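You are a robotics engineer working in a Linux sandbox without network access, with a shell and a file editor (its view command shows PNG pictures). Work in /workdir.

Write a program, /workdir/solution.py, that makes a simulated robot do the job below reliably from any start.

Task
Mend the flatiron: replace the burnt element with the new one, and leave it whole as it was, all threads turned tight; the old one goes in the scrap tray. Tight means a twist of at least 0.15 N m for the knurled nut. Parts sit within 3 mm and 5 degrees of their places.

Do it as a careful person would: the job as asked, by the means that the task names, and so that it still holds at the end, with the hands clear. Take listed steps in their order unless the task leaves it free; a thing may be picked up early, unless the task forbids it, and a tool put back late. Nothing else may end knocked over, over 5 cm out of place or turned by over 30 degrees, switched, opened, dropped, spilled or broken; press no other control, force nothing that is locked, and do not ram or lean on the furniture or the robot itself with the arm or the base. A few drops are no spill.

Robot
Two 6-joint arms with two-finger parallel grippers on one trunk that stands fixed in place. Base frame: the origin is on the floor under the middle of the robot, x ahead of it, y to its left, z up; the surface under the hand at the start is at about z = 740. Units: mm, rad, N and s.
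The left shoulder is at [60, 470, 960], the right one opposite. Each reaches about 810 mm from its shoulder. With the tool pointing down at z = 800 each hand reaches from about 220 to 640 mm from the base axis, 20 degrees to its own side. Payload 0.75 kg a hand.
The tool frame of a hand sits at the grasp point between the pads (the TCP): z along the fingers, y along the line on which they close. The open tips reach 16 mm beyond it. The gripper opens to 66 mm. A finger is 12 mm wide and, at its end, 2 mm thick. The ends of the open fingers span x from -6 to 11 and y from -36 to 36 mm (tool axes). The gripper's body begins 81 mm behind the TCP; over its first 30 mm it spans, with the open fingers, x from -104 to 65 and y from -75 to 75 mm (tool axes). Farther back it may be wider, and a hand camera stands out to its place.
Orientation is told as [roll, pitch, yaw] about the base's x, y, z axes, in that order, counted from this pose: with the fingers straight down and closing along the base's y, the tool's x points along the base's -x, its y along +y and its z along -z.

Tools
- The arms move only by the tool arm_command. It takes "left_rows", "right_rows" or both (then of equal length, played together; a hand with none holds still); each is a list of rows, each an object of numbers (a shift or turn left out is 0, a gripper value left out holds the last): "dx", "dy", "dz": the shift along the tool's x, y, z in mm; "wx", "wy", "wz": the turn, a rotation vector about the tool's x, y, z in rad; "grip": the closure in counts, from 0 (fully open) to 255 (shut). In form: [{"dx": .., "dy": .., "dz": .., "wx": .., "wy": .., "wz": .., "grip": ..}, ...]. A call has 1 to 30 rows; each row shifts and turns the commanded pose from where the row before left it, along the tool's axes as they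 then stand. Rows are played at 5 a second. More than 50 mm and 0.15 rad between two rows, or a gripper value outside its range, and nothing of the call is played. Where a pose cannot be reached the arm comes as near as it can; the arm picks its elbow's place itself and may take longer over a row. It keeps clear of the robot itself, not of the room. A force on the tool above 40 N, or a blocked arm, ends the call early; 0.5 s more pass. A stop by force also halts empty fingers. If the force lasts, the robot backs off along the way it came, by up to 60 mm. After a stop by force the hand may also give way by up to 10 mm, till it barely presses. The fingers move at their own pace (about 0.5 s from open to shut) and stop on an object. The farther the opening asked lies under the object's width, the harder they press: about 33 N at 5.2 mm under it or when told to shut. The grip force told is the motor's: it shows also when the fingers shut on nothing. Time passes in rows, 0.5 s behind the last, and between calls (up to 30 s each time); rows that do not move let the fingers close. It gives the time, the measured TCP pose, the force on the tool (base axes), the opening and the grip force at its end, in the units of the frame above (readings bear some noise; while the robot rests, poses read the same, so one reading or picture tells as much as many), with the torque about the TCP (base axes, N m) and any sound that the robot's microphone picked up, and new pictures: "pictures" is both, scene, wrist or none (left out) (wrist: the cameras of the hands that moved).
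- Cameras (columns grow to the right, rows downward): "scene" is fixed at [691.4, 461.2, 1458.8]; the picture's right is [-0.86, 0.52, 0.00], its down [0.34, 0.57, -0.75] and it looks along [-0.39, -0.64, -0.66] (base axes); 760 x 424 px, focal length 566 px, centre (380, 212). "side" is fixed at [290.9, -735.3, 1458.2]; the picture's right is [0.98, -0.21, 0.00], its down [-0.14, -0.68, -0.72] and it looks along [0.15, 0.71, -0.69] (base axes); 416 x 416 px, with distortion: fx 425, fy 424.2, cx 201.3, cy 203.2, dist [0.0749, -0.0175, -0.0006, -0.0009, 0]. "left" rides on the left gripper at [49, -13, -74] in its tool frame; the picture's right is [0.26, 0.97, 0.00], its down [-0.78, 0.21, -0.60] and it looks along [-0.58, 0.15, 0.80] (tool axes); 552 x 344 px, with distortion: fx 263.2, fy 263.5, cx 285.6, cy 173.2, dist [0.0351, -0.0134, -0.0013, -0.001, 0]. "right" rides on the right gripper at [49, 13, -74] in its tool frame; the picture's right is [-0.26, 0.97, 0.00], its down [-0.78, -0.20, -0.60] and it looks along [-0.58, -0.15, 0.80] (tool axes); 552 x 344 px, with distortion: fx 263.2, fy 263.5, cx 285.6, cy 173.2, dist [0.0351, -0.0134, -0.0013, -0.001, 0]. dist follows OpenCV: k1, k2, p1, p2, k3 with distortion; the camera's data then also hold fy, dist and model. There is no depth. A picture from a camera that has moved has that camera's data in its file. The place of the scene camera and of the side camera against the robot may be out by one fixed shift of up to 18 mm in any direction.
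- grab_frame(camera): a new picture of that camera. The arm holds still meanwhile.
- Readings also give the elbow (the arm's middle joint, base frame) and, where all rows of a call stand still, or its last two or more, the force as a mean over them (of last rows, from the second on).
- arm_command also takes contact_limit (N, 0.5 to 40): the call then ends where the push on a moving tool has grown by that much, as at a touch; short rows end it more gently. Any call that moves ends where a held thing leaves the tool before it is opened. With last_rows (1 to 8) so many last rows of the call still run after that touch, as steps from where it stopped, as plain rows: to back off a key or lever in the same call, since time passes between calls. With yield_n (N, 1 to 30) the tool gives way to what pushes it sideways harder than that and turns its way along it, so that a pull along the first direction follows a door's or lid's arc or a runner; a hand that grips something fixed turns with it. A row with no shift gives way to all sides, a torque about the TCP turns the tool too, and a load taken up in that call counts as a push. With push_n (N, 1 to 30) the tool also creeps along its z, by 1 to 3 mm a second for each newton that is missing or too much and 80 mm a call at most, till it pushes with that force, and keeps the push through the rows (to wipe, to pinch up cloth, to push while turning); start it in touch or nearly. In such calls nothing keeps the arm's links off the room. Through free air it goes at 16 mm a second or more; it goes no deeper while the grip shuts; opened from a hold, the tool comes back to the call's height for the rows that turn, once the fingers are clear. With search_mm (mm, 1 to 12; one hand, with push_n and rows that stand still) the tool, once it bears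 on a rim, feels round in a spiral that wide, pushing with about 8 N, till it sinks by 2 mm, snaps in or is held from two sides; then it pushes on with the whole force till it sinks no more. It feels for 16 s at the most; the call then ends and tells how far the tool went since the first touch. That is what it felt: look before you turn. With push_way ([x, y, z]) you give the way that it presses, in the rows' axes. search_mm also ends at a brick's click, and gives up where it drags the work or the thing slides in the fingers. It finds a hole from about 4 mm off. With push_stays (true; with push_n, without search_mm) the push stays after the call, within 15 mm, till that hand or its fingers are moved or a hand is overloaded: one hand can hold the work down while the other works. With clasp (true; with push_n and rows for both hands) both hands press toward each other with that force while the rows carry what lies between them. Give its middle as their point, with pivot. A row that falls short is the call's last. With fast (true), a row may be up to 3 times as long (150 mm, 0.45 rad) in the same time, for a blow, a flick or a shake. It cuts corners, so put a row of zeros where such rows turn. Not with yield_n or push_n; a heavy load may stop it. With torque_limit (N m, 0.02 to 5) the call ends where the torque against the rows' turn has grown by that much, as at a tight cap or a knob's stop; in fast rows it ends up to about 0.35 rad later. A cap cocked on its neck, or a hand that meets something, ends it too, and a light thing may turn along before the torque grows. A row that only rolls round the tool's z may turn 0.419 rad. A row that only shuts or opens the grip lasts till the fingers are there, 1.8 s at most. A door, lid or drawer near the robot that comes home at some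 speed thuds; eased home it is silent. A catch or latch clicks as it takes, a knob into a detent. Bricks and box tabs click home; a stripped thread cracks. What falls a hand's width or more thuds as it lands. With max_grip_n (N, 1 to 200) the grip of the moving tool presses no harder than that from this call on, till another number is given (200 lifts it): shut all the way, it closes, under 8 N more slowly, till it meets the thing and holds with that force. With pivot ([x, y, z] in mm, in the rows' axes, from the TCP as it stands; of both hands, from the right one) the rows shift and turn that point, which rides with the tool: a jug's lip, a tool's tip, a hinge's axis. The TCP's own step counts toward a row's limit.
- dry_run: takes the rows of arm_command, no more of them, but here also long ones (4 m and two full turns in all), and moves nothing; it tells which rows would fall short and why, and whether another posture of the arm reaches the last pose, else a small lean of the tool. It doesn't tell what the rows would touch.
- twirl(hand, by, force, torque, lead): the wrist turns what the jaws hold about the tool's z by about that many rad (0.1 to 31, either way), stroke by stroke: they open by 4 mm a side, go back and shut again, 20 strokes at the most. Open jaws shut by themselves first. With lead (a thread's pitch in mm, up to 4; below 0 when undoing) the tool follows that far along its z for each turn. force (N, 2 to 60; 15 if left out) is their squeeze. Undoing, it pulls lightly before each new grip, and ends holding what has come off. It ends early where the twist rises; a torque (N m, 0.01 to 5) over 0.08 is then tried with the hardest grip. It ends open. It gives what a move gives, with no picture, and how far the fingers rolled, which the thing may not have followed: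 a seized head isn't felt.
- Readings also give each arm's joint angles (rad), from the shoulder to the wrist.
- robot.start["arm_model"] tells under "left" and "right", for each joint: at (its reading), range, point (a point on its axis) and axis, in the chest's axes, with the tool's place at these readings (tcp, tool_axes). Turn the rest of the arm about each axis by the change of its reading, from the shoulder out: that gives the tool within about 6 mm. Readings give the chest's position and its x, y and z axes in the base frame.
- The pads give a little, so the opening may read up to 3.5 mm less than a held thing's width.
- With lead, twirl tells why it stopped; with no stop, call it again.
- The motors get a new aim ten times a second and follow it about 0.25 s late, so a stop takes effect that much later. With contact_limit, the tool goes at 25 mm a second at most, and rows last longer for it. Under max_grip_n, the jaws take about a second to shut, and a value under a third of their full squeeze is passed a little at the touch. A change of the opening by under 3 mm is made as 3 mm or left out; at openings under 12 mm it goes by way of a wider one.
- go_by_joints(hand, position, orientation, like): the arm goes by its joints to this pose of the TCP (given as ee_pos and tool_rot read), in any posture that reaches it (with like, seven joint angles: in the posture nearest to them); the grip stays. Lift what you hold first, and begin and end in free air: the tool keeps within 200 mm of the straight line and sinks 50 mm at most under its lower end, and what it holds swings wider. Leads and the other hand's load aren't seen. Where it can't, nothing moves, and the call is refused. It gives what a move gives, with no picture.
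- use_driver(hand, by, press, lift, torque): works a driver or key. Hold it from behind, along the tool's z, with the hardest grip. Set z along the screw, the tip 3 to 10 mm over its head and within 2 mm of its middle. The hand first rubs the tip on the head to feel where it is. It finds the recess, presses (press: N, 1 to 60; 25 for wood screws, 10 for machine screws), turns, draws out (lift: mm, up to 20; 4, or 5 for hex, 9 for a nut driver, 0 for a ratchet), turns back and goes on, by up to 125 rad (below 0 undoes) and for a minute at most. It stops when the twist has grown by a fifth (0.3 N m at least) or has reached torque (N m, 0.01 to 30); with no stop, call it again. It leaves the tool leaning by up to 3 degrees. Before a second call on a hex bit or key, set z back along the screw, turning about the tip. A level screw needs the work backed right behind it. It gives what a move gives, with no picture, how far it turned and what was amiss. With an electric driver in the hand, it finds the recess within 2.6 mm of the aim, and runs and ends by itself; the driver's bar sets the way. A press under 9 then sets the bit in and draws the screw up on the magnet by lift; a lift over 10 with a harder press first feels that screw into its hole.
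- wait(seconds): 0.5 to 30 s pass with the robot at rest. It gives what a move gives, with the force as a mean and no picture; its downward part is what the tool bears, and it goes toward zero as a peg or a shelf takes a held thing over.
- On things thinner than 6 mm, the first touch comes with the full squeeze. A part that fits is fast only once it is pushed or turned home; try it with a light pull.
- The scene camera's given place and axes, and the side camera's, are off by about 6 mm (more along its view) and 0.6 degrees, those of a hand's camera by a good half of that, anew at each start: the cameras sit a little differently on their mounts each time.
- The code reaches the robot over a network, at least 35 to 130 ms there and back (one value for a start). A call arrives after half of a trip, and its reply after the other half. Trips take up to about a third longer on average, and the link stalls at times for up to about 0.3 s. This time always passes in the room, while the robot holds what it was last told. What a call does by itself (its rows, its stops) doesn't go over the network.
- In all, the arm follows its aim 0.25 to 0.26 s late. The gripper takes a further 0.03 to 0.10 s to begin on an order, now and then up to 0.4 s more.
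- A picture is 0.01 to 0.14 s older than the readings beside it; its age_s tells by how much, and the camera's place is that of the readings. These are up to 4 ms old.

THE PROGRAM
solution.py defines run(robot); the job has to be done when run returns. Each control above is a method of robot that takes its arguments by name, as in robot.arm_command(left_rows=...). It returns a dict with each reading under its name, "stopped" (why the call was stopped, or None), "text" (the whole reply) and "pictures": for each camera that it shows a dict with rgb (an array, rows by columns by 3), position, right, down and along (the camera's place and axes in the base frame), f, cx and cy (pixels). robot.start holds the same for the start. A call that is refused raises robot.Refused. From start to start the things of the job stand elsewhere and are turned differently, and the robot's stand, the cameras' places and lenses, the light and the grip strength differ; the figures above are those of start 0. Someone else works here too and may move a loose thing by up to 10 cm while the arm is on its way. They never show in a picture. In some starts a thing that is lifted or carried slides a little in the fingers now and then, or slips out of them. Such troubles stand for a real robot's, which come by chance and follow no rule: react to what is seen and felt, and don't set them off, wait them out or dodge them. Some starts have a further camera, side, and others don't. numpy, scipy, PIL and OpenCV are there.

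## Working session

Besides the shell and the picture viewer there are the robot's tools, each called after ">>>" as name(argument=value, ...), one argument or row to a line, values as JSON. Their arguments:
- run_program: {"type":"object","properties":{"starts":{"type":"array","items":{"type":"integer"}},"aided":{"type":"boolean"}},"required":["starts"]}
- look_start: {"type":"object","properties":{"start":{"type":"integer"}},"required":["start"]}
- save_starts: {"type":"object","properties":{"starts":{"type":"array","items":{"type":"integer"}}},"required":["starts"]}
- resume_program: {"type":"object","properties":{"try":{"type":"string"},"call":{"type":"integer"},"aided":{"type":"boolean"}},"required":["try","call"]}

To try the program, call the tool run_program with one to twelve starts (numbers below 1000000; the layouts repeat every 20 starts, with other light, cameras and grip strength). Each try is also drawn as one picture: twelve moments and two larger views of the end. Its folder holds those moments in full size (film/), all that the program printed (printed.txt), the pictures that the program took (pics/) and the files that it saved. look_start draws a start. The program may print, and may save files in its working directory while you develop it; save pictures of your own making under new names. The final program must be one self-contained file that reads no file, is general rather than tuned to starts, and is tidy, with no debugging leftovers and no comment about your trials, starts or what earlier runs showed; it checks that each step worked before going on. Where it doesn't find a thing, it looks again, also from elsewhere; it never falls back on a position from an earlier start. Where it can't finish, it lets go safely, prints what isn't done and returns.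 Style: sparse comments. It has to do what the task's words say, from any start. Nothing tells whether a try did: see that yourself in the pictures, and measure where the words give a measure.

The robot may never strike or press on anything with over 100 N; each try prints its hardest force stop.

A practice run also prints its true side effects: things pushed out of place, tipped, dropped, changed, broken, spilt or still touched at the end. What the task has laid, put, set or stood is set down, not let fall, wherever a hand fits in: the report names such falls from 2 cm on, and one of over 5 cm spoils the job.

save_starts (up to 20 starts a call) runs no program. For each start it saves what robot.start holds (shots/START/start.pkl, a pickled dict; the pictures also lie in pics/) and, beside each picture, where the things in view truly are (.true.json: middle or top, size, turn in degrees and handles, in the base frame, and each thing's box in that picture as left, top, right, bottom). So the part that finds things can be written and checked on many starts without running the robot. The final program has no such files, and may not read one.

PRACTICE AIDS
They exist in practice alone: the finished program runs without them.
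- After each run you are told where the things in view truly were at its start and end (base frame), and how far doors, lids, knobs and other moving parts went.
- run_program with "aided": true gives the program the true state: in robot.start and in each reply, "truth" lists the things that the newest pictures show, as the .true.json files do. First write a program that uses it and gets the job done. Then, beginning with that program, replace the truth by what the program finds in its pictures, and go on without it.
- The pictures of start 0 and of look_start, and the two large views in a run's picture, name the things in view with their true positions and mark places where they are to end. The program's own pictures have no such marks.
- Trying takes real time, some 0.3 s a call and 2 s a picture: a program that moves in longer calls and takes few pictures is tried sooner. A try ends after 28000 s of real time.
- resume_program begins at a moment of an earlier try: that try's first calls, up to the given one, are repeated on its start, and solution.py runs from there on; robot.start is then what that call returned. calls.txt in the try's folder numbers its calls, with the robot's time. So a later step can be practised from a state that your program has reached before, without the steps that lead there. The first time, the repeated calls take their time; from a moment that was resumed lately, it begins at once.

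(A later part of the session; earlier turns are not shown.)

```bash
cd /workdir && sed -n 120,560p solution.py
```

```text
        self.tool = chest @ frame(m["tcp"], Rotation.from_matrix(np.array(m["tool_axes"]).T).as_matrix())

    def altered(self, offsets, shoulder):
        """The same arm with its joints misread by the offsets and its shoulder shifted and turned."""
        other, pivot = copy.copy(self), frame(self.points[1])
        G = twisted(pivot, shoulder) @ inv(pivot)
        other.at, other.tool = self.at - offsets, G @ self.tool
        other.axes, other.points = self.axes @ G[:3, :3].T, apply(G, self.points)
        return other

    def links(self, q):
        T, axes, points = np.eye(4), [], []
        for a, c, d in zip(self.axes, self.points, q - self.at):
            axes.append(T[:3, :3] @ a)
            points.append(T[:3, :3] @ c + T[:3, 3])
            R = rot(a * d)
            T = T @ frame(c - R @ c, R)
        return T @ self.tool, np.array(axes), np.array(points)

    def fk(self, q):
        return self.links(q)[0]

    def ik(self, goal, q):
        """Joint angles near q that give the pose, or None."""
        q = np.array(q, float)
        for _ in range(40):
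            T, axes, points = self.links(q)
            err = np.r_[goal[:3, 3] - T[:3, 3], 200 * rotvec(goal @ inv(T))]
            if np.abs(err).max() < 2e-3:
                return q
            J = np.r_[np.cross(axes, T[:3, 3] - points).T, 200 * axes.T]
            step = np.linalg.solve(J.T @ J + np.eye(6), J.T @ err)
            q = np.clip(q + step * min(1.0, 0.5 / np.abs(step).max()), self.range[:, 0], self.range[:, 1])
        return None


# ---------------------------------------------------------------- the soft arm

class Arm:
    """One arm. Poses are corrected by its calibration; orders lead each joint through its friction."""
    BENT, STRETCHED = 0.64, 0.54
    SLACK = np.radians([0.07, 0.09, 0.1, 0.07, 0.07, 0.12])
    GIVE = np.radians([0, 0, 0.6, 0.8, 0.6, 0])  # for each N m of a load
    STRENGTH = 12.35  # N m that the shoulder can still raise
    # How far each joint rests from its order after a move down (row 0) or up (row 1) its range, and the scatter.
    TRAIL = np.radians([[0.08, 1.55, 0.9, 0.25, 0.25, 0], [-0.08, 0, 0.2, 0.12, 0, -0.2]])
    SCATTER = np.radians([0.1, 0.2, 0.25, 0.2, 0.25, 0.22])

    def __init__(self, robot, side):
        self.robot, self.side = robot, side
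        self.chain, self.load, self.hold = Chain(robot.start, side), None, None
        self.read(robot.start)
        self.told_mount = inv(self.told) @ camera_pose(robot.start["pictures"][side])
        self.expected = np.zeros(18)
        self.calibrate(self.expected)
        self.trail = self.TRAIL.copy()
        self.doubt = np.diag(np.r_[self.SCATTER, self.SCATTER, spread(3, 3, 0.3, 0.3)] ** 2)
        self.order = self.q - np.radians([-0.07, 0.45, 0.2, 0.15, 0.3, -0.15])
        self.aim = self.chain.fk(self.order)
        self.shoulder = self.chain.points[1]
        self.outward = np.sign(self.shoulder[1])
        self.rest = hand_pose((330, 420 * self.outward, 990), -0.6 * self.outward)
        self.resting = self.chain.ik(self.rest, self.q)

    def calibrate(self, errors):
        """Errors of the six joints, of the shoulder's place and of the camera's mount."""
        self.errors = errors
        self.real = self.chain.altered(errors[:6], errors[6:12])
        self.mount = twisted(np.eye(4), errors[12:]) @ self.told_mount

    def sway(self, q, point):
        """How each of these errors shifts and turns a point that rides with the camera."""
        tool, axes, points = self.real.links(q)
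        turns = lambda axes, at: np.c_[np.cross(axes, point - at), axes]
        base, hand = np.eye(3), tool[:3, :3].T
        return np.r_[turns(axes, points), np.c_[base, 0 * base], turns(base, points[1]),
                     np.c_[hand, 0 * hand], turns(hand, tool[:3, 3])].T

    def read(self, reply):
        self.reply = reply
        get = lambda name: reply[f"{self.side}_{name}"]
        self.q = np.array(get("joint angles"))[self.chain.live]
        self.tell(frame(get("ee_pos"), Rotation.from_euler("xyz", get("tool_rot")).as_matrix() @ DOWN))
        self.force, self.torque = np.array(get("force")), np.array(get("torque"))
        self.width, self.squeeze = get("gripper_width"), get("grip_force")

    def tell(self, pose):
        q = self.chain.ik(pose, self.q)
        self.told, self.q = pose, self.q if q is None else q
        if self.load:
            self.load.pose = self.pose @ self.hold

    @property
    def pose(self):
        return self.real.fk(self.q)

    def bearing(self, point):
        return math.atan2(point[1] - self.shoulder[1], point[0] - self.shoulder[0])

    @property
    def weight(self):
        return self.load.shape.grip.weight if self.load else 0.0

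    def moment(self, q, weight):
        """What the arm and a weight in its hand lay on the shoulder, in N m."""
        tool, _, points = self.real.links(q)
        radii = np.linalg.norm((np.array([points[2], points[4], tool[:3, 3]]) - self.shoulder)[:, :2], axis=1)
        return radii @ (8.3, 9.1, 3.9 + weight) / 1000

    def sag(self, q):
        tool, axes, points = self.real.links(q)
        sag = -self.weight * np.cross(axes, tool[:3, 3] - points)[:, 2] / 1000 * self.GIVE
        sag[1] = math.radians(0.2) * (self.moment(q, self.weight) - 8)
        return sag

    def reaches(self, pose, bent=BENT):
        if np.linalg.norm(pose[:3, 3] - 200 * pose[:3, 2] - self.shoulder) > 615:
            return False
        q = self.real.ik(pose, self.resting)
        return q is not None and q[2] > bent and q[1] < 1.17 and abs(q[3]) < 1.3 and q[4] > 0.3 and abs(q[5]) < 2.3

    def eased(self, pose):
        """The pose, leaned about the TCP as far as it takes to reach it."""
        axis = unit(np.cross(pose[:3, 3] - self.shoulder, UP))
        for lean in np.arange(0, 0.9, 0.03):
            leaned = twisted(pose, np.r_[0, 0, 0, axis * lean])
            if self.reaches(leaned):
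                return leaned
        return pose

    def send(self, rows, **options):
        reply = self.robot.arm_command(**{self.side + "_rows": rows}, **options)
        self.read(reply)
        if reply["stopped"]:
            self.aim, self.order = self.told, self.q
        if self.load and self.width < self.load.shape.grip.width - 6:
            thing, self.load = self.load, None
            raise Slip(f"the {thing.name} slipped out of the fingers")
        if reply["stopped"]:
            raise Slip(f"the {self.side} arm was stopped: {reply['stopped']}")

    def rows(self, order):
        aim = self.chain.fk(order)
        dist, angle = apart(self.aim, aim)
        rise = math.radians(np.clip((self.STRENGTH - self.moment(order, self.weight)) / 0.4, 0.5, 5))
        n = max(1, math.ceil(max(dist / 48, angle / 0.145, (self.order[1] - order[1]) / rise)))
        aims = [between(self.aim, aim, k / n) for k in range(n + 1)]
        steps = [inv(a) @ b for a, b in zip(aims, aims[1:])]
        self.aim, self.order = aim, order
        return [dict(zip(("dx", "dy", "dz", "wx", "wy", "wz"), map(float, np.r_[s[:3, 3], rotvec(s)]))) for s in steps]

    def follow(self, path, free=True):
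        """Leads the joints along a path from where they are; in free air it also learns their friction."""
        q, order, way, rows = self.q, self.order, np.zeros(6), []
        for want in path:
            go = np.abs(want - q) > self.SLACK
            way = np.where(go, np.sign(want - q), way)
            order = np.where(go, want - self.sag(want) - np.where(way > 0, self.trail[1], self.trail[0]), order)
            q = np.where(go, want, q)
            rows += self.rows(order)
        rows.append({})
        for i in range(0, len(rows), 30):
            self.send(rows[i:i + 30])
        if free:
            self.learn(way)

    def learn(self, way):
        """Shares out the miss of a move between the friction and the commanded pose, which is never told."""
        _, axes, points = self.chain.links(self.order)
        drift = np.linalg.pinv(np.r_[np.cross(axes, (400, 0, 900) - points).T, axes.T])
        H = np.c_[np.diag(way < 0), np.diag(way > 0), drift * np.abs(way)[:, None]]
        miss = self.q - self.order - self.sag(self.q) - np.where(way > 0, self.trail[1], self.trail[0])
        self.doubt += np.diag(np.r_[0.6 * np.tile(self.SCATTER, 2), spread(0.1, 0.1, 0.01, 0.01)] ** 2)
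        gain = self.doubt @ H.T @ np.linalg.inv(H @ self.doubt @ H.T + np.diag(self.SCATTER ** 2))
        change = gain @ np.clip(miss, -0.025, 0.025)
        self.doubt -= gain @ H @ self.doubt
        span = 3.5 * self.SCATTER
        self.trail = np.clip(self.trail + change[:12].reshape(2, 6), self.TRAIL - span, self.TRAIL + span)
        self.order = self.order + drift @ change[12:]
        self.aim = self.chain.fk(self.order)

    def move(self, goal, step=30.0, free=True, stir=0.0):
        """Straight move. The wrist makes up for big joints whose share is too small to shift them, and with
        stir it leads the fingers round a spiral that grows to that radius."""
        begin, q, path = self.pose, self.q, []
        dist, angle = apart(begin, goal)
        n = max(1, math.ceil(max(dist / step, angle / 0.1)))
        for k in range(1, n + 1):
            pose = between(begin, goal, k / n)
            want = self.real.ik(pose, q)
            if want is None or want[2] < min(self.STRETCHED, q[2] - 0.02):
                raise Slip(f"the {self.side} arm cannot reach {np.round(pose[:3, 3])}")
            want[:3] = np.where(np.abs(want - q) > self.SLACK, want, q)[:3]
            T, axes, points = self.real.links(want)
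            J = np.r_[np.cross(axes, T[:3, 3] - points).T[:2, 3:], 60 * axes.T[:, 3:]]
            aside = (pose - T)[:2, 3] + stir * k / n * (k < n) * np.array([math.cos(k), math.sin(k)])
            want[3:] += np.linalg.lstsq(J, np.r_[aside, 60 * rotvec(pose @ inv(T))], rcond=None)[0]
            q = want
            path.append(want)
        self.follow(path, free)

    def trim(self, goal, marks, within=0.3):
        """With the wrist alone, brings marks (tool frame) over the places that they have at goal."""
        for _ in range(5):
            T, axes, points = self.real.links(self.q)
            miss = (apply(goal, marks) - apply(T, marks))[:, :2]
            J = np.concatenate([np.cross(axes[3:], p - points[3:]).T[:2] for p in apply(T, marks)])
            turns = np.linalg.solve(J.T @ J + 64 * np.eye(3), J.T @ miss.ravel())
            if np.linalg.norm(miss, axis=1).max() < within or (np.abs(turns) < self.SLACK[3:]).all():
                break
            self.follow([self.q + np.r_[0, 0, 0, turns]])

    def settle(self, goal, side=0.6, height=1.2, tries=5):
        for _ in range(tries):
            self.move(goal)
            miss = self.pose[:3, 3] - goal[:3, 3]
            if np.hypot(*miss[:2]) < side and abs(miss[2]) < height and apart(self.pose, goal)[1] < 0.012:
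                break

    def relax(self):
        """Sets the orders midway in the joints' friction, so that the hand does not creep."""
        self.send(self.rows(self.q - self.sag(self.q) - self.trail.mean(0)))

    def roll(self, angle, rate=0.41):
        """Rows that turn the tool about its own axis."""
        n = math.ceil(abs(angle) / rate)
        self.aim = self.aim @ frame(R=rot((0, 0, angle)))
        self.order = self.chain.ik(self.aim, self.order)
        return [{"wz": angle / n}] * n

    def grip(self, width):
        self.send([jaws(width)])


def jaws(width):
    return {"grip": float(np.clip(255 * (1 - width / 66), 0, 255))}


# ---------------------------------------------------------------- shapes

# How the inside of an edge differs from its outside, in the terms of View.tones.
DARK, COOL, WARM, RED, ANY = (-1, 0, 0), (0, 1, 0), (0, -1, 0), (0, 0, 1), (0, 0, 0)
PALE, DULL, METAL = (0.7, -0.3, -0.6), (-0.8, 0, -0.6), (-0.3, 1, 0)


def solid(pts, shrink=0.0):
    """Outward planes of the convex hull of the points."""
    planes = spatial.ConvexHull(np.array(pts, float)).equations
    return planes[np.unique(planes.round(3), axis=0, return_index=True)[1]] + [0, 0, 0, shrink]


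def box(xs, ys, zs):
    return [(x, y, z) for x in xs for y in ys for z in zs]


def oblong(x0, x1, half, z):
    return np.array([(x0, -half, z), (x1, -half, z), (x1, half, z), (x0, half, z)], float)


def circle(x, radius, z, n=16):
    a = np.arange(n) * 2 * math.pi / n
    return np.c_[x + radius * np.cos(a), radius * np.sin(a), np.full(n, z)]


def boat(heel, nose, halves, z):
    side = np.c_[[heel, -62, -22, 2, 28, 54, 80, 105, nose], halves, np.full(9, z)]
    return np.r_[side * [1, -1, 1], side[::-1]]


def level(pts, z):
    return np.asarray(pts) * [1, 1, 0] + UP * z


class Shape:
    """Edge points with their directions and tones, and convex solids that hide what lies behind them."""

    def __init__(self, outline, grip=None, flare=1.0):
        self.outline, self.grip = outline, grip
        self.size = np.linalg.norm(outline[:, :2], axis=1).max()
        rim = np.linspace(outline, np.roll(outline, 1, 0), 5, endpoint=False).reshape(-1, 3)
        self.footprint = level(np.concatenate([rim * flare * k for k in (1, 0.6, 0.2)]), 0)
        self.points = self.along = self.out = self.tones = np.zeros((0, 3))
        self.radius = self.wall = self.limit = np.zeros(0)
        self.solids = []

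    def add(self, points, along, tone, out=None, radius=0.0, wall=0.0, limit=99.0):
        """With a radius the points are a rod's axis. Where a wall of that height faces the camera, its foot
        is the edge. The edge is sought only where the search is narrower than limit (mm)."""
        along = np.broadcast_to(unit(along), points.shape)
        out = np.cross(along, UP) if out is None else out
        self.points, self.along = np.r_[self.points, points], np.r_[self.along, along]
        self.out = np.r_[self.out, np.broadcast_to(out, points.shape)]
        self.tones = np.r_[self.tones, np.broadcast_to(tone, points.shape)]
        self.radius = np.r_[self.radius, np.full(len(points), radius)]
        self.wall = np.r_[self.wall, np.full(len(points), wall)]
        self.limit = np.r_[self.limit, np.full(len(points), limit)]

    def line(self, a, b, tone, gap=4.0, **options):
        a, b = np.array(a, float), np.array(b, float)
        n = max(1, round(np.linalg.norm(b - a) / gap))
        self.add(a + (np.arange(n)[:, None] + 0.5) / n * (b - a), b - a, tone, **options)

    def loop(self, corners, tone, gap=4.0, **options):
        for a, b in zip(corners, np.roll(corners, -1, 0)):
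            self.line(a, b, tone, gap, **options)

    def ring(self, x, radius, z, tone, n=16, **options):
        self.add(circle(x, radius, z, n), np.cross(UP, circle(0, 1, 0, n)), tone, **options)

    def rod(self, a, b, radius, tone, gap=3.0, **options):
        for side in (radius, -radius):
            self.line(a, b, tone, gap, radius=side, **options)

    def block(self, pts, low, high):
        self.solids.append(solid(np.r_[level(pts, low), level(pts, high)], 0.6))


# The parts of the iron: x runs to the nose from midway between the studs, z up from the part's foot.
STUDS, STUD_TOP, KNOB = (77.4, -77.4), 55.0, -39.3

# Where a part is taken, where that point lies between the pads, its width and weight, and how the hand may stand.
Grip = namedtuple("Grip", "point pad width opening weight headings")
LENGTHWISE, ROUND = (0.0, math.pi), np.radians(np.arange(0, 360, 15))
BY_KNOB = Grip((KNOB, 0, 15), (2.7, 0, 8), 16.7, 34, 0.3, ROUND)
BY_RIB = Grip((3.5, 0, 17.5), (2.7, 0, 8), 11.6, 32, 4.9, LENGTHWISE)
BY_HANDLE = Grip((1.5, 0, 75), (2.7, 0, 3), 18.7, 42, 2.5, LENGTHWISE)
BY_KNURL = Grip((0, 0, 10), (0.7, 0, 9.5), 20.3, 32, 0.2, ROUND)


def sole_shape():
    s = Shape(boat(-101.5, 130, [47.3, 52.2, 53.6, 51.9, 47.4, 40.2, 30, 16.8, 1.1], 9))
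    s.loop(s.outline, COOL)
    for x in STUDS:
        s.rod((x, 0, 20), (x, 0, 42), 2.65, ANY, limit=3)
        s.rod((x, 0, 43), (x, 0, 53), 2.85, ANY, 2, limit=3)
        s.block(circle(x, 2.8, 0, 6), 10, STUD_TOP)
    s.block(s.outline, 0, 9)
    for x, y, yaw in ((-45, 58, 0), (-45, -58, 0), (74, 38, -0.4), (74, -38, 0.4), (-107.5, 0, math.pi / 2)):
        s.block(apply(flat(x, y, 0, yaw), oblong(-14, 14, 3, 0)), 0, 7)  # the chocks round it
    return s


def element_shape(new):
    s = Shape(boat(-93.5, 113.4, [40.2, 43.5, 44.9, 43.4, 39, 31.5, 21, 8, 3.2], 2), BY_KNOB)
    s.loop(s.outline, PALE if new else DULL, 3, wall=1.5)
    s.ring(KNOB, 8.9, 21, COOL if new else ANY, 20, wall=19, limit=99 if new else 3)
    for x in STUDS:
        s.ring(x, 3.3, 2, DARK if new else ANY, 12, limit=3)
    for x in np.arange(-88.5, 70, 5):
        for side in (1, -1):
            for end in (1, -1):
                s.line((x + 1.1 * end, 14 * side, 2), (x + 1.1 * end, (28 - x / 8) * side, 2), METAL if new else DARK,
                       15, out=(end, 0, 0), limit=1.6)
    s.block(s.outline, 0, 2)
    s.block(circle(KNOB, 8.5, 0, 8), 2, 21)
    return s


def plate_shape():
    s = Shape(boat(-94.2, 115, [41, 44.4, 45.8, 44.3, 39.7, 32.2, 21.6, 8.7, 2.8], 6), BY_RIB)
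    s.loop(s.outline, DULL, 3, wall=5)
    s.ring(KNOB, 10, 6, ANY, limit=2)
    for x in STUDS:
        s.ring(x, 3.6, 6, DARK, 12, limit=3)
    s.loop(oblong(-22.5, 27, 5.7, 21), ANY, limit=2)
    s.block(s.outline, 0, 6)
    s.block(oblong(-22.5, 27, 5.7, 0), 6, 21)
    return s


def cover_shape():
    s = Shape(boat(-96.4, 118.8, [43, 46.8, 48.2, 46.6, 42, 34.7, 24.3, 11.2, 3], 31), BY_HANDLE, (1.08, 1.12, 1))
    s.loop(s.outline, COOL, 3)
    s.loop(oblong(-51.7, 51.7, 13.6, 35), DARK, wall=3)
    s.rod((-26, 0, 75), (26, 0, 75), 8.6, DARK, 5)
    s.solids.append(solid(np.r_[s.outline, level(s.outline, -3) * (1.09, 1.13, 1)], 0.6))
    s.block(oblong(-48, 48, 8, 0), 68, 83)
    for x in (-42, 42):
        s.block(circle(x, 10, 0, 8), 36, 76)
    return s


def nut_shape():
    s = Shape(circle(0, 10.65, 15.7, 8), BY_KNURL)
    s.ring(0, 10.65, 15.7, WARM, 24, wall=11.2)
    s.ring(0, 3.3, 15.2, DARK, 16, limit=5)
    s.block(s.outline, 4, 15.7)
    return s


def board_shape():
    s = Shape(oblong(-310, 310, 145, 0))
    s.loop(s.outline, WARM, 8)
    return s


def tray_shape():
    s = Shape(oblong(-123.5, 123.5, 61.5, 21))
    s.loop(s.outline, RED, 6, wall=15)
    s.block(s.outline, 0, 4)
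    for a, b in zip(s.outline, np.roll(s.outline, -1, 0)):
        s.block([a, b, a * (0.96, 0.92, 1), b * (0.96, 0.92, 1)], 0, 21)
    return s


def fingertips_shape():
    s = Shape(oblong(-2, 7, 33, 16))
    for side in (1, -1):
        for a, b, out, gap in (((-1.8, 33, 16), (7.2, 33, 16), (0, 0, 1), 0.9),
                               ((-13.3, 36.2, -15), (-1.8, 33, 16), (-1, 0, 0), 3.3),
                               ((7.2, 37.7, 16), (13.4, 51.3, -15), (0, side, 0), 3.3)):
            s.line(np.multiply(a, (1, side, 1)), np.multiply(b, (1, side, 1)), DARK, gap, out=out)
    return s


def hand_points(width):
    """Points on the outside of a hand, in its tool frame."""
    w, sections = width / 2, np.array([(-2, 8, 4, 16), (-13, 14, 18, -15), (-17, 19, 32, -35)])
    sections = np.r_[np.linspace(*sections[:2], 5), np.linspace(*sections[1:], 4)[1:]]
    fingers = [box(np.linspace(x0, x1, 4), (-w - y, -w - y / 2, -w, w, w + y / 2, w + y), (z,))
               for x0, x1, y, z in sections]
    palm = box(np.linspace(-104, 65, 9), np.linspace(-75, 75, 8), (-81, -110, -140))
    return np.concatenate(fingers + [box((-20, 0, 22), np.linspace(-75, 75, 11), (-55,)), palm,
                                     box((35, 52, 70), np.linspace(-30, 30, 5), (-68,))])


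FINGER = [solid(box((-3, 9), (-0.5, 4), (17,)) + box((-14, 15), (2, 20), (-15,)) + box((-20, 20), (2, 46), (-50,))),
          solid(box((-20, 22), (5, 60), (-38, -80)))]
PALM = solid(box((-104, 65), (-75, 75), (-70, -260)))


# ---------------------------------------------------------------- pictures

class View:
    """A wrist picture, its camera pose, and where both hands were."""

    def __init__(self, arm, picture, hands):
        self.arm, self.q, self.nudge = arm, arm.q, np.zeros(6)
        self.hands = [(hand, hand.q, hand.width) for hand in hands]
        self.rgb = picture["rgb"]
        self.focal = np.array([picture["f"], picture.get("fy", picture["f"])])
```

```bash
cd /workdir && sed -n 560,1060p solution.py
```

```text
        self.focal = np.array([picture["f"], picture.get("fy", picture["f"])])
        self.centre = np.array([picture["cx"], picture["cy"]]) - 0.5
        self.dist = np.array(picture.get("dist", np.zeros(5)), float)
        self.size = np.array(self.rgb.shape[1::-1])
        # Brightness, blue against red, and red against green; the last two ignore shadows.
        r, g, b = np.moveaxis(cv2.GaussianBlur(self.rgb.astype(np.float32), (0, 0), 0.7) + 12, 2, 0)
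        total = r + g + b
        self.tones = np.dstack([np.sqrt(total / 191), 3 * (b - r) / total, 3 * (r - g) / total])

    @property
    def pose(self):
        return twisted(self.arm.real.fk(self.q) @ self.arm.mount, self.nudge)

    def project(self, pts):
        """Pixels of the points, how they change with the points, and which are in the picture."""
        T = self.pose
        p = (pts - T[:3, 3]) @ T[:3, :3]
        z = np.maximum(p[:, 2:], 5.0)
        n = p[:, :2] / z
        r2 = np.minimum((n ** 2).sum(1, keepdims=True), 2.0)
        k1, k2, p1, p2 = self.dist[:4]
        gain = 1 + k1 * r2 + k2 * r2 ** 2
        uv = (n * (gain + 2 * (n @ [p2, p1])[:, None]) + r2 * [p2, p1]) * self.focal + self.centre
        J = np.concatenate([np.broadcast_to(np.eye(2), (len(n), 2, 2)), -n[:, :, None]], 2)
        J = J * (gain * self.focal / z)[:, :, None] @ T[:3, :3].T
        return uv, J, (p[:, 2] > 20) & (uv > 3).all(1) & (uv < self.size - 4).all(1)

    def rays(self, uv):
        K = np.array([[self.focal[0], 0, self.centre[0]], [0, self.focal[1], self.centre[1]], [0, 0, 1]])
        n = cv2.undistortPoints(np.asarray(uv, float).reshape(-1, 1, 2), K, self.dist).reshape(-1, 2)
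        return unit(np.c_[n, np.ones(len(n))]) @ self.pose[:3, :3].T

    def clear(self, pts, things=()):
        """Which points neither the hands nor the things hide."""
        solids = [(thing.pose, planes) for thing in things for planes in thing.shape.solids]
        for hand, q, width in self.hands:
            tool = hand.real.fk(q)
            for side in (1, -1):
                finger = tool @ np.diag([1, side, 1, 1]) @ frame((0, width / 2, 0))
                solids += [(finger, planes) for planes in FINGER]
            if hand is not self.arm:
                solids.append((tool, PALM))
        eye, free = self.pose[:3, 3], np.ones(len(pts), bool)
        for T, planes in solids:
            normals = planes[:, :3] @ T[:3, :3].T
            out = normals @ (eye - T[:3, 3]) + planes[:, 3]
            slope = (pts - eye) @ normals.T
            t = -out / np.where(np.abs(slope) < 1e-9, 1e-9, slope)
            enter, leave = np.where(slope < 0, t, 0).max(1), np.where(slope < 0, 1, t).min(1)
            free &= enter >= np.minimum(leave, 1)
        return free

    def sample(self, uv):
        uv = uv.astype(np.float32)
        return cv2.remap(self.tones, uv[..., 0], uv[..., 1], cv2.INTER_LINEAR, borderMode=cv2.BORDER_REPLICATE)

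    def edges(self, thing, things, reach):
        """For the visible edge points of a thing: their step in tone across the edge, every half pixel."""
        shape, T = thing.shape, thing.pose
        pts, along, out = apply(T, shape.points), shape.along @ T[:3, :3].T, shape.out @ T[:3, :3].T
        sight = pts - self.pose[:3, 3]
        aside = shape.radius[:, None] * unit(np.cross(along, sight) + 1e-9)
        down = np.outer(shape.wall * ((sight * out).sum(1) * (sight @ T[:3, 2]) > 0), -T[:3, 2])
        pts, out = pts + aside + down, np.where(aside.any(1, keepdims=True), aside, out)
        uv, J, ok = self.project(pts)
        ok &= self.clear(pts, things) & (shape.limit * np.linalg.norm(J[:, 0], axis=1) > reach)
        index = np.flatnonzero(ok)
        if len(index) == 0:
            return None
        pts, uv, J, tone = pts[ok], uv[ok], J[ok], shape.tones[ok]
        along, out = (np.einsum("nij,nj->ni", J, v[ok]) for v in (along, out))
        along = unit(along)
        normal = along[:, ::-1] * [1, -1]
        normal *= np.where((normal * out).sum(1, keepdims=True) < 0, -1, 1)
        steps = np.arange(-2 * reach - 2, 2 * reach + 3) / 2
        line = uv[:, None] + steps[:, None] * normal[:, None]
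        profile = sum(self.sample(line + k * along[:, None]) for k in (-1, 0, 1)) / 3
        step = profile[:, :-2] - profile[:, 2:]
        size, signed = np.linalg.norm(step, axis=2), np.einsum("nsc,nc->ns", step, tone)
        response = np.where(tone.any(1, keepdims=True), np.minimum(size, 6 * signed), size)
        return index, pts, np.einsum("ni,nij->nj", normal, J), steps[1:-1], response

    def match(self, thing, things, reach):
        """Edge points, their pixel shift per mm, the way to the edge found nearby, and its weight."""
        found = self.edges(thing, things, reach)
        if found is None:
            return np.zeros(0, int), np.zeros((0, 3)), np.zeros((0, 3)), np.zeros(0), np.zeros(0)
        index, pts, gain, steps, response = found
        left, mid, right = response[:, :-2], response[:, 1:-1], response[:, 2:]
        strength = np.maximum(mid - 0.012, 0)
        strength = strength / (strength + 0.04) * ((mid >= left) & (mid > right))
        best = np.arange(len(mid)), (strength * np.exp(-2 * (steps[1:-1] / reach) ** 2)).argmax(1)
        bend = np.maximum(2 * mid - left - right, 1e-6)[best]
        miss = steps[1:-1][best[1]] + np.clip((right - left)[best] / bend, -1, 1) / 4
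        return index, pts, gain, miss, strength[best]


class Thing:
    """A shape at a pose; spread says how far (mm, rad) a fit may take it from where it was expected."""

    def __init__(self, name, shape, pose=None):
        self.name, self.shape, self.pose = name, shape, pose
        self.score = self.seen = 0


def lever(gain, pts, T):
    return np.concatenate([gain, np.cross(pts - T[:3, 3], gain)], -1)


VIEW_SPREAD, STEADY = spread(0.35, 0.35, 0.08, 0.08), 0.01
ARM_SPREAD = np.r_[np.radians([1.2, 1.2, 1.2, 3, 3, 4]), spread(5, 3, 0.5, 0.5), spread(0.3, 0.3, 0.35, 0.35)]


def adjust(views, free, scene=(), reaches=(6, 4, 3, 2, 2, 1.5, 1.5), marks=None, arms=(), loose=1.0):
    """Fits the things in free (thing: spread) and the cameras to the pictures, and with arms their errors too."""
    things, scene = list(free), list({*scene, *free})
    nv, size = len(views), 6 * (len(views) + len(free))
    priors = [thing.pose for thing in things]
    sigma = np.concatenate([np.outer(np.broadcast_to(loose, nv), VIEW_SPREAD).ravel()] + [free[t] for t in things]
                           + [ARM_SPREAD] * len(arms))
    for reach in reaches:
        H, g = np.zeros((size, size)), np.zeros(size)
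        poses = [view.pose for view in views]
        for k, thing in enumerate(things):
            hits, seen = np.zeros((2, nv))
            for i, view in enumerate(views):
                _, pts, gain, miss, weight = view.match(thing, scene, reach)
                hits[i], seen[i] = ((weight > 0.15) & (np.abs(miss) < 0.9)).sum(), len(pts)
                weight = weight / (1 + (miss / (0.3 * reach)) ** 2) ** 2 / max(0.6, 0.3 * reach) ** 2
                J = np.c_[-lever(gain, pts, poses[i]), lever(gain, pts, thing.pose)]
                cols = np.r_[6 * i:6 * i + 6, 6 * (nv + k):6 * (nv + k) + 6]
                H[np.ix_(cols, cols)] += J.T * weight @ J
                g[cols] += J.T @ (weight * miss)
            thing.seen = seen.sum()
            thing.score = (hits / (seen + 30)).sum() / max((seen / (seen + 30)).sum(), 1e-6)
        if marks:
            marks.add(H, g, views, reach)
        B = np.eye(size, len(sigma))
        for i, (view, T) in enumerate(zip(views, poses)):
            if view.arm in arms:
                at = size + 18 * arms.index(view.arm)
                B[6 * i:6 * i + 6, at:at + 18] = view.arm.sway(view.q, T[:3, 3])
        now = np.concatenate([view.nudge for view in views]
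                             + [twist(t.pose, p) for t, p in zip(things, priors)]
                             + [arm.errors - arm.expected for arm in arms])
        d = np.linalg.solve(B.T @ H @ B + np.diag(sigma ** -2), B.T @ g - now / sigma ** 2)
        for i, view in enumerate(views):
            view.nudge = view.nudge + d[6 * i:6 * i + 6]
        for k, thing in enumerate(things):
            thing.pose = twisted(thing.pose, d[6 * (nv + k):6 * (nv + k) + 6])
        for arm, e in zip(arms, d[size:].reshape(-1, 18)):
            arm.calibrate(arm.errors + e)
        if marks:
            marks.follow((B @ d)[:6 * nv])


class Marks:
    """Spots of texture that several pictures share."""

    def __init__(self, views):
        sift, found = cv2.SIFT_create(nfeatures=1000, contrastThreshold=0.012), []
        for view in views:
            keys, text = sift.detectAndCompute(cv2.cvtColor(view.rgb, cv2.COLOR_RGB2GRAY), None)
            if len(keys) < 8:
                found.append((np.zeros((0, 2)), np.zeros((0, 3)), np.zeros((0, 128))))
                continue
            uv = np.array([key.pt for key in keys]) - 0.25
            rays = view.rays(uv)
            ok = view.clear(view.pose[:3, 3] + 500 * rays)
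            found.append((uv[ok], rays[ok], np.sqrt(text / text.sum(1, keepdims=True))[ok]))
        first = np.cumsum([0] + [len(f[0]) for f in found])
        links = [first[[i, j]] + pair for i in range(len(views)) for j in range(i)
                 for pair in self.pairs(views[i], views[j], found[i], found[j])]
        if len(links) < 60:
            raise Trouble("the pictures share too little texture to calibrate the arms")
        graph = sparse.coo_matrix((np.ones(len(links)), np.array(links).T), (first[-1],) * 2)
        track = sparse.csgraph.connected_components(graph, directed=False)[1]
        owner = np.repeat(np.arange(len(views)), np.diff(first))
        uv, rays = (np.concatenate([f[k] for f in found]) for k in (0, 1))
        eyes = np.array([view.pose[:3, 3] for view in views])[owner]
        seen, points = [], []
        for label in np.flatnonzero(np.bincount(track) > 1):
            k = np.flatnonzero(track == label)
            across = np.eye(3) - rays[k, :, None] * rays[k, None]
            if len(set(owner[k])) == len(k) and np.linalg.eigvalsh(across.mean(0))[0] > 0.004:
                point = np.linalg.solve(across.sum(0), np.einsum("nij,nj->i", across, eyes[k]))
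                if ((point - eyes[k]) * rays[k]).sum(1).min() > 60:
                    seen += [(owner[m], len(points), m) for m in k]
                    points.append(point)
        self.view, self.point, keep = np.array(seen).T
        self.uv, self.points = uv[keep], np.array(points)

    @staticmethod
    def pairs(a, b, found_a, found_b):
        (_, rays_a, text_a), (_, rays_b, text_b) = found_a, found_b
        if min(len(rays_a), len(rays_b)) < 12:
            return []
        A, B = a.pose, b.pose
        gap = np.sqrt(np.maximum(2 - 2 * text_a @ text_b.T, 0))
        j, two = gap.argmin(1), np.partition(gap, 1, axis=1)
        i = np.flatnonzero((two[:, 0] < 0.8 * two[:, 1]) & (gap.argmin(0)[j] == np.arange(len(j))))
        across = np.cross(rays_a[i], rays_b[j[i]])
        i = i[np.abs(across @ (A - B)[:3, 3]) < 60 * np.linalg.norm(across, axis=1)]
        if len(i) < 12:
            return []
        p, q = rays_a[i] @ A[:3, :3], rays_b[j[i]] @ B[:3, :3]
        good = cv2.findEssentialMat(p[:, :2] / p[:, 2:], q[:, :2] / q[:, 2:], np.eye(3), cv2.RANSAC, 0.999, 0.004)[1]
        i = i[good.ravel() > 0] if good is not None else i[:0]
        return np.c_[i, j[i]] if len(i) >= 10 else []

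    def add(self, H, g, views, reach):
        """Adds what the marks say about the cameras, with the marks themselves solved for."""
        n, size = len(self.points), 6 * len(views)
        own, pull, mixed = np.tile(1e-5 * np.eye(3), (n, 1, 1)), np.zeros((n, 3)), np.zeros((n, 3, size))
        for i, view in enumerate(views):
            rows = self.view == i
            k, cols = self.point[rows], slice(6 * i, 6 * i + 6)
            uv, J, _ = view.project(self.points[k])
            miss = self.uv[rows] - uv
            error = np.linalg.norm(miss, axis=1)
            weight = (1 / (1 + (error / (0.5 * reach)) ** 2) / max(0.6, 0.1 * reach) ** 2)[:, None, None]
            C = -lever(J, self.points[k, None], view.pose)
            H[cols, cols] += np.einsum("nai,naj->ij", weight * C, C)
            g[cols] += np.einsum("nai,na->i", weight * C, miss)
            own[k] += np.einsum("nai,naj->nij", weight * J, J)
            pull[k] += np.einsum("nai,na->ni", weight * J, miss)
            mixed[k, :, cols] = np.einsum("nai,naj->nij", weight * J, C)
        self.drift, self.give = np.linalg.solve(own, pull[..., None])[..., 0], np.linalg.solve(own, mixed)
        H[:size, :size] -= mixed.reshape(-1, size).T @ self.give.reshape(-1, size)
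        g[:size] -= mixed.reshape(-1, size).T @ self.drift.ravel()

    def follow(self, moves):
        self.points = self.points + self.drift - self.give @ moves


def contour(shape):
    """Points on the shape's outline, their outward directions, its tones, and which tone each point has."""
    use = (np.abs(shape.points[:, 2] - shape.outline[0, 2]) < 4.5) & (shape.limit > 4) & shape.tones.any(1)
    tones, kinds = np.unique(shape.tones[use], axis=0, return_inverse=True)
    return shape.points[use], shape.out[use], tones, kinds.ravel()


def evidence(views, tones, centre, axis, z):
    """For each tone, a map of the way in which the pictures show edges of that tone at height z."""
    grid = np.stack(np.meshgrid(centre[0] + axis, centre[1] + axis, [z], indexing="ij"), -1).reshape(-1, 3)
    field, weight = np.zeros((len(tones), len(axis), len(axis), 2), np.float32), 0.5
    for view in views:
        uv, _, ok = view.project(grid)
        ok[ok] = view.clear(grid[ok])
        ok = ndimage.binary_erosion(ok.reshape(len(axis), -1), iterations=3)
        plan = cv2.GaussianBlur(view.sample(uv.reshape(len(axis), -1, 2)), (0, 0), 0.9)
        for f, tone in zip(field, tones):
            slope = np.stack(np.gradient(plan @ tone), -1)
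            f -= slope / (np.linalg.norm(slope, axis=2, keepdims=True) + 0.025) * ok[..., None]
        weight = weight + ok[..., None]
    return (field / weight).astype(np.float32)


def lying(views, shape, centre, radius, foot, yaws, count=3):
    """Level poses within radius of centre at which the pictures show the shape's outline, best first."""
    pts, out, tones, kinds = contour(shape)
    cell = 1.0 if shape.size < 30 else 2.0 if shape.size < 200 else 3.0
    half, n = math.ceil(shape.size / cell) + 1, math.ceil(radius / cell)
    field = evidence(views, tones, centre, np.arange(-n - half, n + half + 1) * cell, foot + shape.outline[0, 2])
    scores = np.zeros((len(yaws), 2 * n + 1, 2 * n + 1), np.float32)
    for score, yaw in zip(scores, yaws):
        R = rot((0, 0, yaw))
        for kind, f in enumerate(field):
            template = np.zeros((2 * half + 1, 2 * half + 1, 2), np.float32)
            cells = np.round(pts[kinds == kind] @ R[:2].T / cell).astype(int) + half
            np.add.at(template, tuple(cells.T), out[kinds == kind] @ R[:2].T)
            score += cv2.matchTemplate(f, template, cv2.TM_CCORR)
    best, poses = scores.max(0), []
    for _ in range(count):
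        i, j = np.unravel_index(best.argmax(), best.shape)
        yaw = yaws[scores[:, i, j].argmax()]
        poses.append(flat(centre[0] + (i - n) * cell, centre[1] + (j - n) * cell, foot, yaw))
        best[max(0, i - 6):i + 7, max(0, j - 6):j + 7] = -np.inf
    return poses


def leaning(views, shape, centre, radius, floor, yaws, count=12):
    """The same for poses that are tilted or raised, as after a fall, on a grid of 4 mm."""
    pts, out, tones, kinds = contour(shape)
    half, n, rise = math.ceil(shape.size / 4) + 4, math.ceil(radius / 4), 18
    axis = np.arange(-n - half, n + half + 0.5, 0.5) * 4
    field = np.stack([evidence(views, tones, centre, axis, floor + 4 * k) for k in range(rise + 28)], 3)
    field = np.moveaxis(ndimage.gaussian_filter(field, (0, 0.8, 0.8, 0, 0))[:, ::2, ::2], 4, 1).copy()
    found, few = [], slice(None, None, math.ceil(len(pts) / 60))
    for yaw, pitch, roll in itertools.product(yaws, np.arange(-0.5, 0.51, 0.1), np.arange(-1, 1.01, 0.2)):
        R = rot((0, 0, yaw)) @ rot((0, pitch, 0)) @ rot((roll, 0, 0))
        turned = pts[few] @ R.T
        low = turned[:, 2].min()
        cells = np.round((turned - UP * low) / 4).astype(int) + [half, half, 0]
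        if cells[:, 2].max() < 28:
            score = sum(a * f[0, i:i + 2 * n + 1, j:j + 2 * n + 1, k:k + rise]
                        + b * f[1, i:i + 2 * n + 1, j:j + 2 * n + 1, k:k + rise]
                        for (i, j, k), (a, b), f in
                        zip(cells, (out[few] @ R[:2].T).tolist(), (field[kind] for kind in kinds[few])))
            at = 4 * (np.array(np.unravel_index(score.argmax(), score.shape)) - [n, n, 0])
            found.append((score.max(), frame(at + np.r_[centre[:2], floor - low], R)))
    poses = []
    for _, T in sorted(found, key=lambda f: -f[0]):
        if len(poses) < count and all(apart(T, P) @ np.r_[1, 80] > 20 for P in poses):
            poses.append(T)
    return poses


# ---------------------------------------------------------------- the bench

SURFACE, CRUISE = 740.0, 130.0
EVERY_WAY = np.radians(np.arange(0, 360, 2.5))
CHOCKS = frame((24.5, -60, 0))  # where the board holds the iron
WIDE = (16, 12, 8, 6, 4, 3, 2, 2, 1.5, 1.5)
# Survey of the left hand, mirrored for the right: x and y looked at, heading, pitch, roll.
SURVEY = ((440, 220, 0.5, 0.1, -0.25), (440, 100, -0.2, -0.15, 0.0), (450, 0, -0.8, 0.4, 0.0),
          (420, 60, -1.05, 0.1, 0.3), (400, -20, -1.7, 0.35, -0.2), (420, 150, -2.3, -0.1, 0.2),
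          (420, 200, -1.5, 0.0, 0.0))


class Bench:
    """What is known of the things on the board, and the means to look at them and move among them."""

    def __init__(self, robot):
        self.robot = robot
        self.arms = [Arm(robot, "left"), Arm(robot, "right")]
        self.board, self.tray = Thing("board", board_shape()), Thing("scrap tray", tray_shape())
        self.sole, self.plate = Thing("sole", sole_shape()), Thing("pressure plate", plate_shape())
        self.old, self.new = Thing("burnt element", element_shape(False)), Thing("new element", element_shape(True))
        self.cover = Thing("cover", cover_shape())
        self.nuts = [Thing(name, nut_shape()) for name in ("front nut", "rear nut")]

    @property
    def scene(self):
        things = [self.tray, self.sole, self.old, self.new, self.plate, self.cover, *self.nuts]
        return [thing for thing in things if thing.pose is not None]

    @property
    def floor(self):
        return SURFACE + 12 if self.board.pose is None else self.board.pose[2, 3]

    def other(self, arm):
        return self.arms[1 - self.arms.index(arm)]

    def sunk(self, pts, margin, but=None):
        """How far the deepest point lies under the top of the board or of a thing within margin of it."""
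        depth = self.floor - pts[:, 2].min()
        for thing in self.scene:
            local = apply(inv(thing.pose), pts)
            for planes in thing.shape.solids if thing is not but else ():
                out = local @ planes[:, :3].T + planes[:, 3]
                over = out[:, np.abs(planes[:, 2]) < 0.9].max(1) < margin
                depth = max(depth, -out[over, planes[:, 2].argmax()].min(initial=1e3))
        return depth

    def travel(self, arm, goal):
        """Goes up, across and down, so that the hand and its load pass over everything."""
        start, pts, low = arm.pose, hand_points(arm.width), self.floor + 20
        if arm.load:
            pts = np.r_[pts, apply(arm.hold, arm.load.shape.footprint)]
        way = [between(start, goal, s) for s in np.linspace(0, 1, 25)]
        top = low + 22 + self.sunk(np.concatenate([apply(raised(T, low - T[2, 3]), pts) for T in way]), 15, arm.load)
        if not arm.load:
            top = max(top, self.floor + CRUISE)
        up, over = (arm.eased(raised(T, top - T[2, 3])) if T[2, 3] < top - 4 else T for T in (start, goal))
        stops = [up, over, goal]
        q, p = arm.real.ik(up, arm.q), arm.real.ik(over, arm.resting)
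        if q is not None and p is not None and abs(q[5] - p[5]) > 2:
            stops.insert(1, frame(between(up, over, 0.5)[:3, 3], arm.real.fk((q + p) / 2)[:3, :3]))
        for before, stop in zip([start] + stops, stops):
            if stop is not before:
                arm.move(stop, 20 if arm.load else 35)

    def make_way(self, arm):
        """Sends the other arm to its rest."""
        other = self.other(arm)
        if apart(other.pose, other.rest)[0] > 60:
            self.travel(other, other.rest)

    def snap(self, arm):
        picture = self.robot.grab_frame(camera=arm.side)["pictures"][arm.side]
        arm.tell(camera_pose(picture) @ inv(arm.told_mount))
        return View(arm, picture, self.arms)

    @staticmethod
    def viewpoint(arm, point, distance, heading, pitch=0.0, roll=0.0):
        """The pose from which the camera sees the point just over the gap between the fingers."""
        T = hand_pose(point, heading, pitch, roll)
        return T @ frame(-arm.mount[:3, 3] - distance * unit((-0.45, 0.12 * arm.outward, 0.88)))

    def look(self, arm, point, distance, headings):
        """Pictures of a point, one for each heading from which the arm can see it."""
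        views = []
        for heading in headings:
            poses = (self.viewpoint(arm, point, distance, heading, pitch) for pitch in np.arange(0, 0.9, 0.1))
            pose = next((T for T in (raised(T, max(0, self.floor + CRUISE - T[2, 3])) for T in poses)
                         if arm.reaches(T)), None)
            if pose is not None:
                self.make_way(arm)
                self.travel(arm, pose)
                if arm.width < 60 and not arm.load:
                    arm.grip(66)
                views.append(self.snap(arm))
        return views

    def unlikely(self, thing, pose):
        """A handicap for a pose in the air, off the board, or farther from the last one than a push takes a thing."""
        if self.board.pose is None:
            return 0
        air = -self.sunk(apply(pose, thing.shape.footprint), 5, thing) - 15
        off = (np.abs((inv(self.board.pose) @ pose)[:2, 3]) - (310, 145)).max()
        far = 0 if thing.pose is None else apart(thing.pose, pose)[0] - 110
        return np.maximum([air, off, far], 0) @ (0.004, 0.003, 0.001)

    def weigh(self, thing, views, poses, room, loose=STEADY):
        """Fits the thing to the pictures from each of the poses, and gives the best score with its pose."""
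        others = [other for other in self.scene if other is not thing]
        near = lambda a, b: a.pose is not None and np.hypot(*(a.pose - b.pose)[:2, 3]) < 15
        taken = [other for other in others if not near(thing, other) and other.shape.grip]
        best = 0, poses[0]
        for pose in poses + [thing.pose] * (thing.pose is not None):
            trial = Thing(thing.name, thing.shape, pose)
            adjust(views, {trial: room}, others, WIDE[2:], loose=loose)
            for view in views:
                view.nudge = np.zeros(6)
            score = trial.score - self.unlikely(thing, trial.pose)
            if (score > best[0] and trial.seen > min(0.4 * len(thing.shape.points), 90)
                    and not any(near(trial, other) for other in taken)):
                best = score, trial.pose
        return best

    def search(self, thing, views, centre, radius, foot, room, loose, yaws=EVERY_WAY):
        """Sets the thing to the level pose near centre that suits the pictures best, if that suits them well."""
        score, pose = self.weigh(thing, views, lying(views, thing.shape, centre, radius, foot, yaws), room, loose)
        if score > 0.55:
            thing.pose = pose
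        return score > 0.55

    def fit_camera(self, arm, views):
        """Finds the camera's place on the hand from the fingers, which alone stay sharp in the mean picture."""
        mean = copy.copy(views[0])
        mean.tones, mean.hands = np.mean([view.tones for view in views], 0), []
        tool = arm.real.fk(mean.q)
        trials = [Thing("fingertips", fingertips_shape(), tool @ frame(d))
                  for d in itertools.product((0, -6, 6), repeat=3)]
        for trial in trials:
            adjust([mean], {trial: spread(5, 5, 0.35, 0.35)}, reaches=(30, 25, 20, 15, 12, 10, 8, 6, 5, 4, 3, 2, 2),
                   loose=STEADY)
        tips = max(trials, key=lambda trial: trial.score)
        if tips.score < 0.7:
            raise Trouble(f"the {arm.side} camera does not show its fingers")
        arm.expected[12:] = twist(inv(tips.pose) @ tool, np.eye(4))
        arm.calibrate(arm.expected.copy())

    def refine(self, views, marks):
        """Fits the errors of both arms together with the things that are known to lie level."""
        flats = [thing for thing in (self.board, self.cover, self.new) if thing.pose is not None]
        for thing in flats:
            thing.pose = flat(*thing.pose[:3, 3], yaw_of(thing.pose))
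        adjust(views, {thing: spread(5, 5, 0.02, 2) for thing in flats}, self.scene,
               (8, 6, 4, 3, 2, 2, 1.5, 1.5, 1.5), marks, self.arms)

    def survey(self, aside, distance):
        """Calibrates both arms by what their cameras share, and finds everything."""
        views = []
        for thing in (self.board, *self.scene):
            thing.pose = None
        for arm in self.arms:
            arm.calibrate(np.zeros(18))
            self.make_way(arm)
            arm.grip(66)
            own, s = [], arm.outward
            for x, y, heading, pitch, roll in SURVEY:
                point = (x + aside[0], y * s + aside[1], SURFACE)
                self.travel(arm, arm.eased(self.viewpoint(arm, point, distance, heading * s, pitch, roll * s)))
                own.append(self.snap(arm))
            self.fit_camera(arm, own)
            views += own
        adjust(views, {}, reaches=(60, 40, 25, 15, 10, 6, 4, 3, 2, 1.5), marks=Marks(views), arms=self.arms)
        if not any(self.search(self.cover, views, (450, 0), 300, SURFACE + 22 + dz, spread(5, 8, 1, 4), 3)
                   for dz in (0, 14, -14)):
            raise Trouble("the iron was not found")
        middle = self.cover.pose[:3, 3]
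        for arm in self.arms[::-1]:
            views += self.look(arm, middle + UP * 30, 200, arm.bearing(middle) + arm.outward * np.array([0.6, -0.6]))
        marks = Marks(views)
        self.refine(views, marks)
        floor = self.cover.pose[2, 3] - 10
        self.board.pose = self.weigh(self.board, views, [raised(self.cover.pose, -10) @ inv(CHOCKS)],
                                     spread(10, 3, 1, 3), 1)[1]
        self.search(self.new, views, middle, 350, floor + 10, spread(5, 5, 1, 4), 1)
        self.search(self.tray, views, middle, 350, floor, spread(5, 3, 1, 4), 2, EVERY_WAY[:72])
        self.refine(views, marks)
        if self.board.score < 0.4:
            raise Trouble("the board was not found")


# ---------------------------------------------------------------- the job

HELD, STANDING = spread(3, 2, 3, 2), spread(3, 0.7, 0.1, 1.5)
RESTING, ASKEW = spread(5, 1.5, 0.3, 4), spread(5, 8, 8, 4)
```

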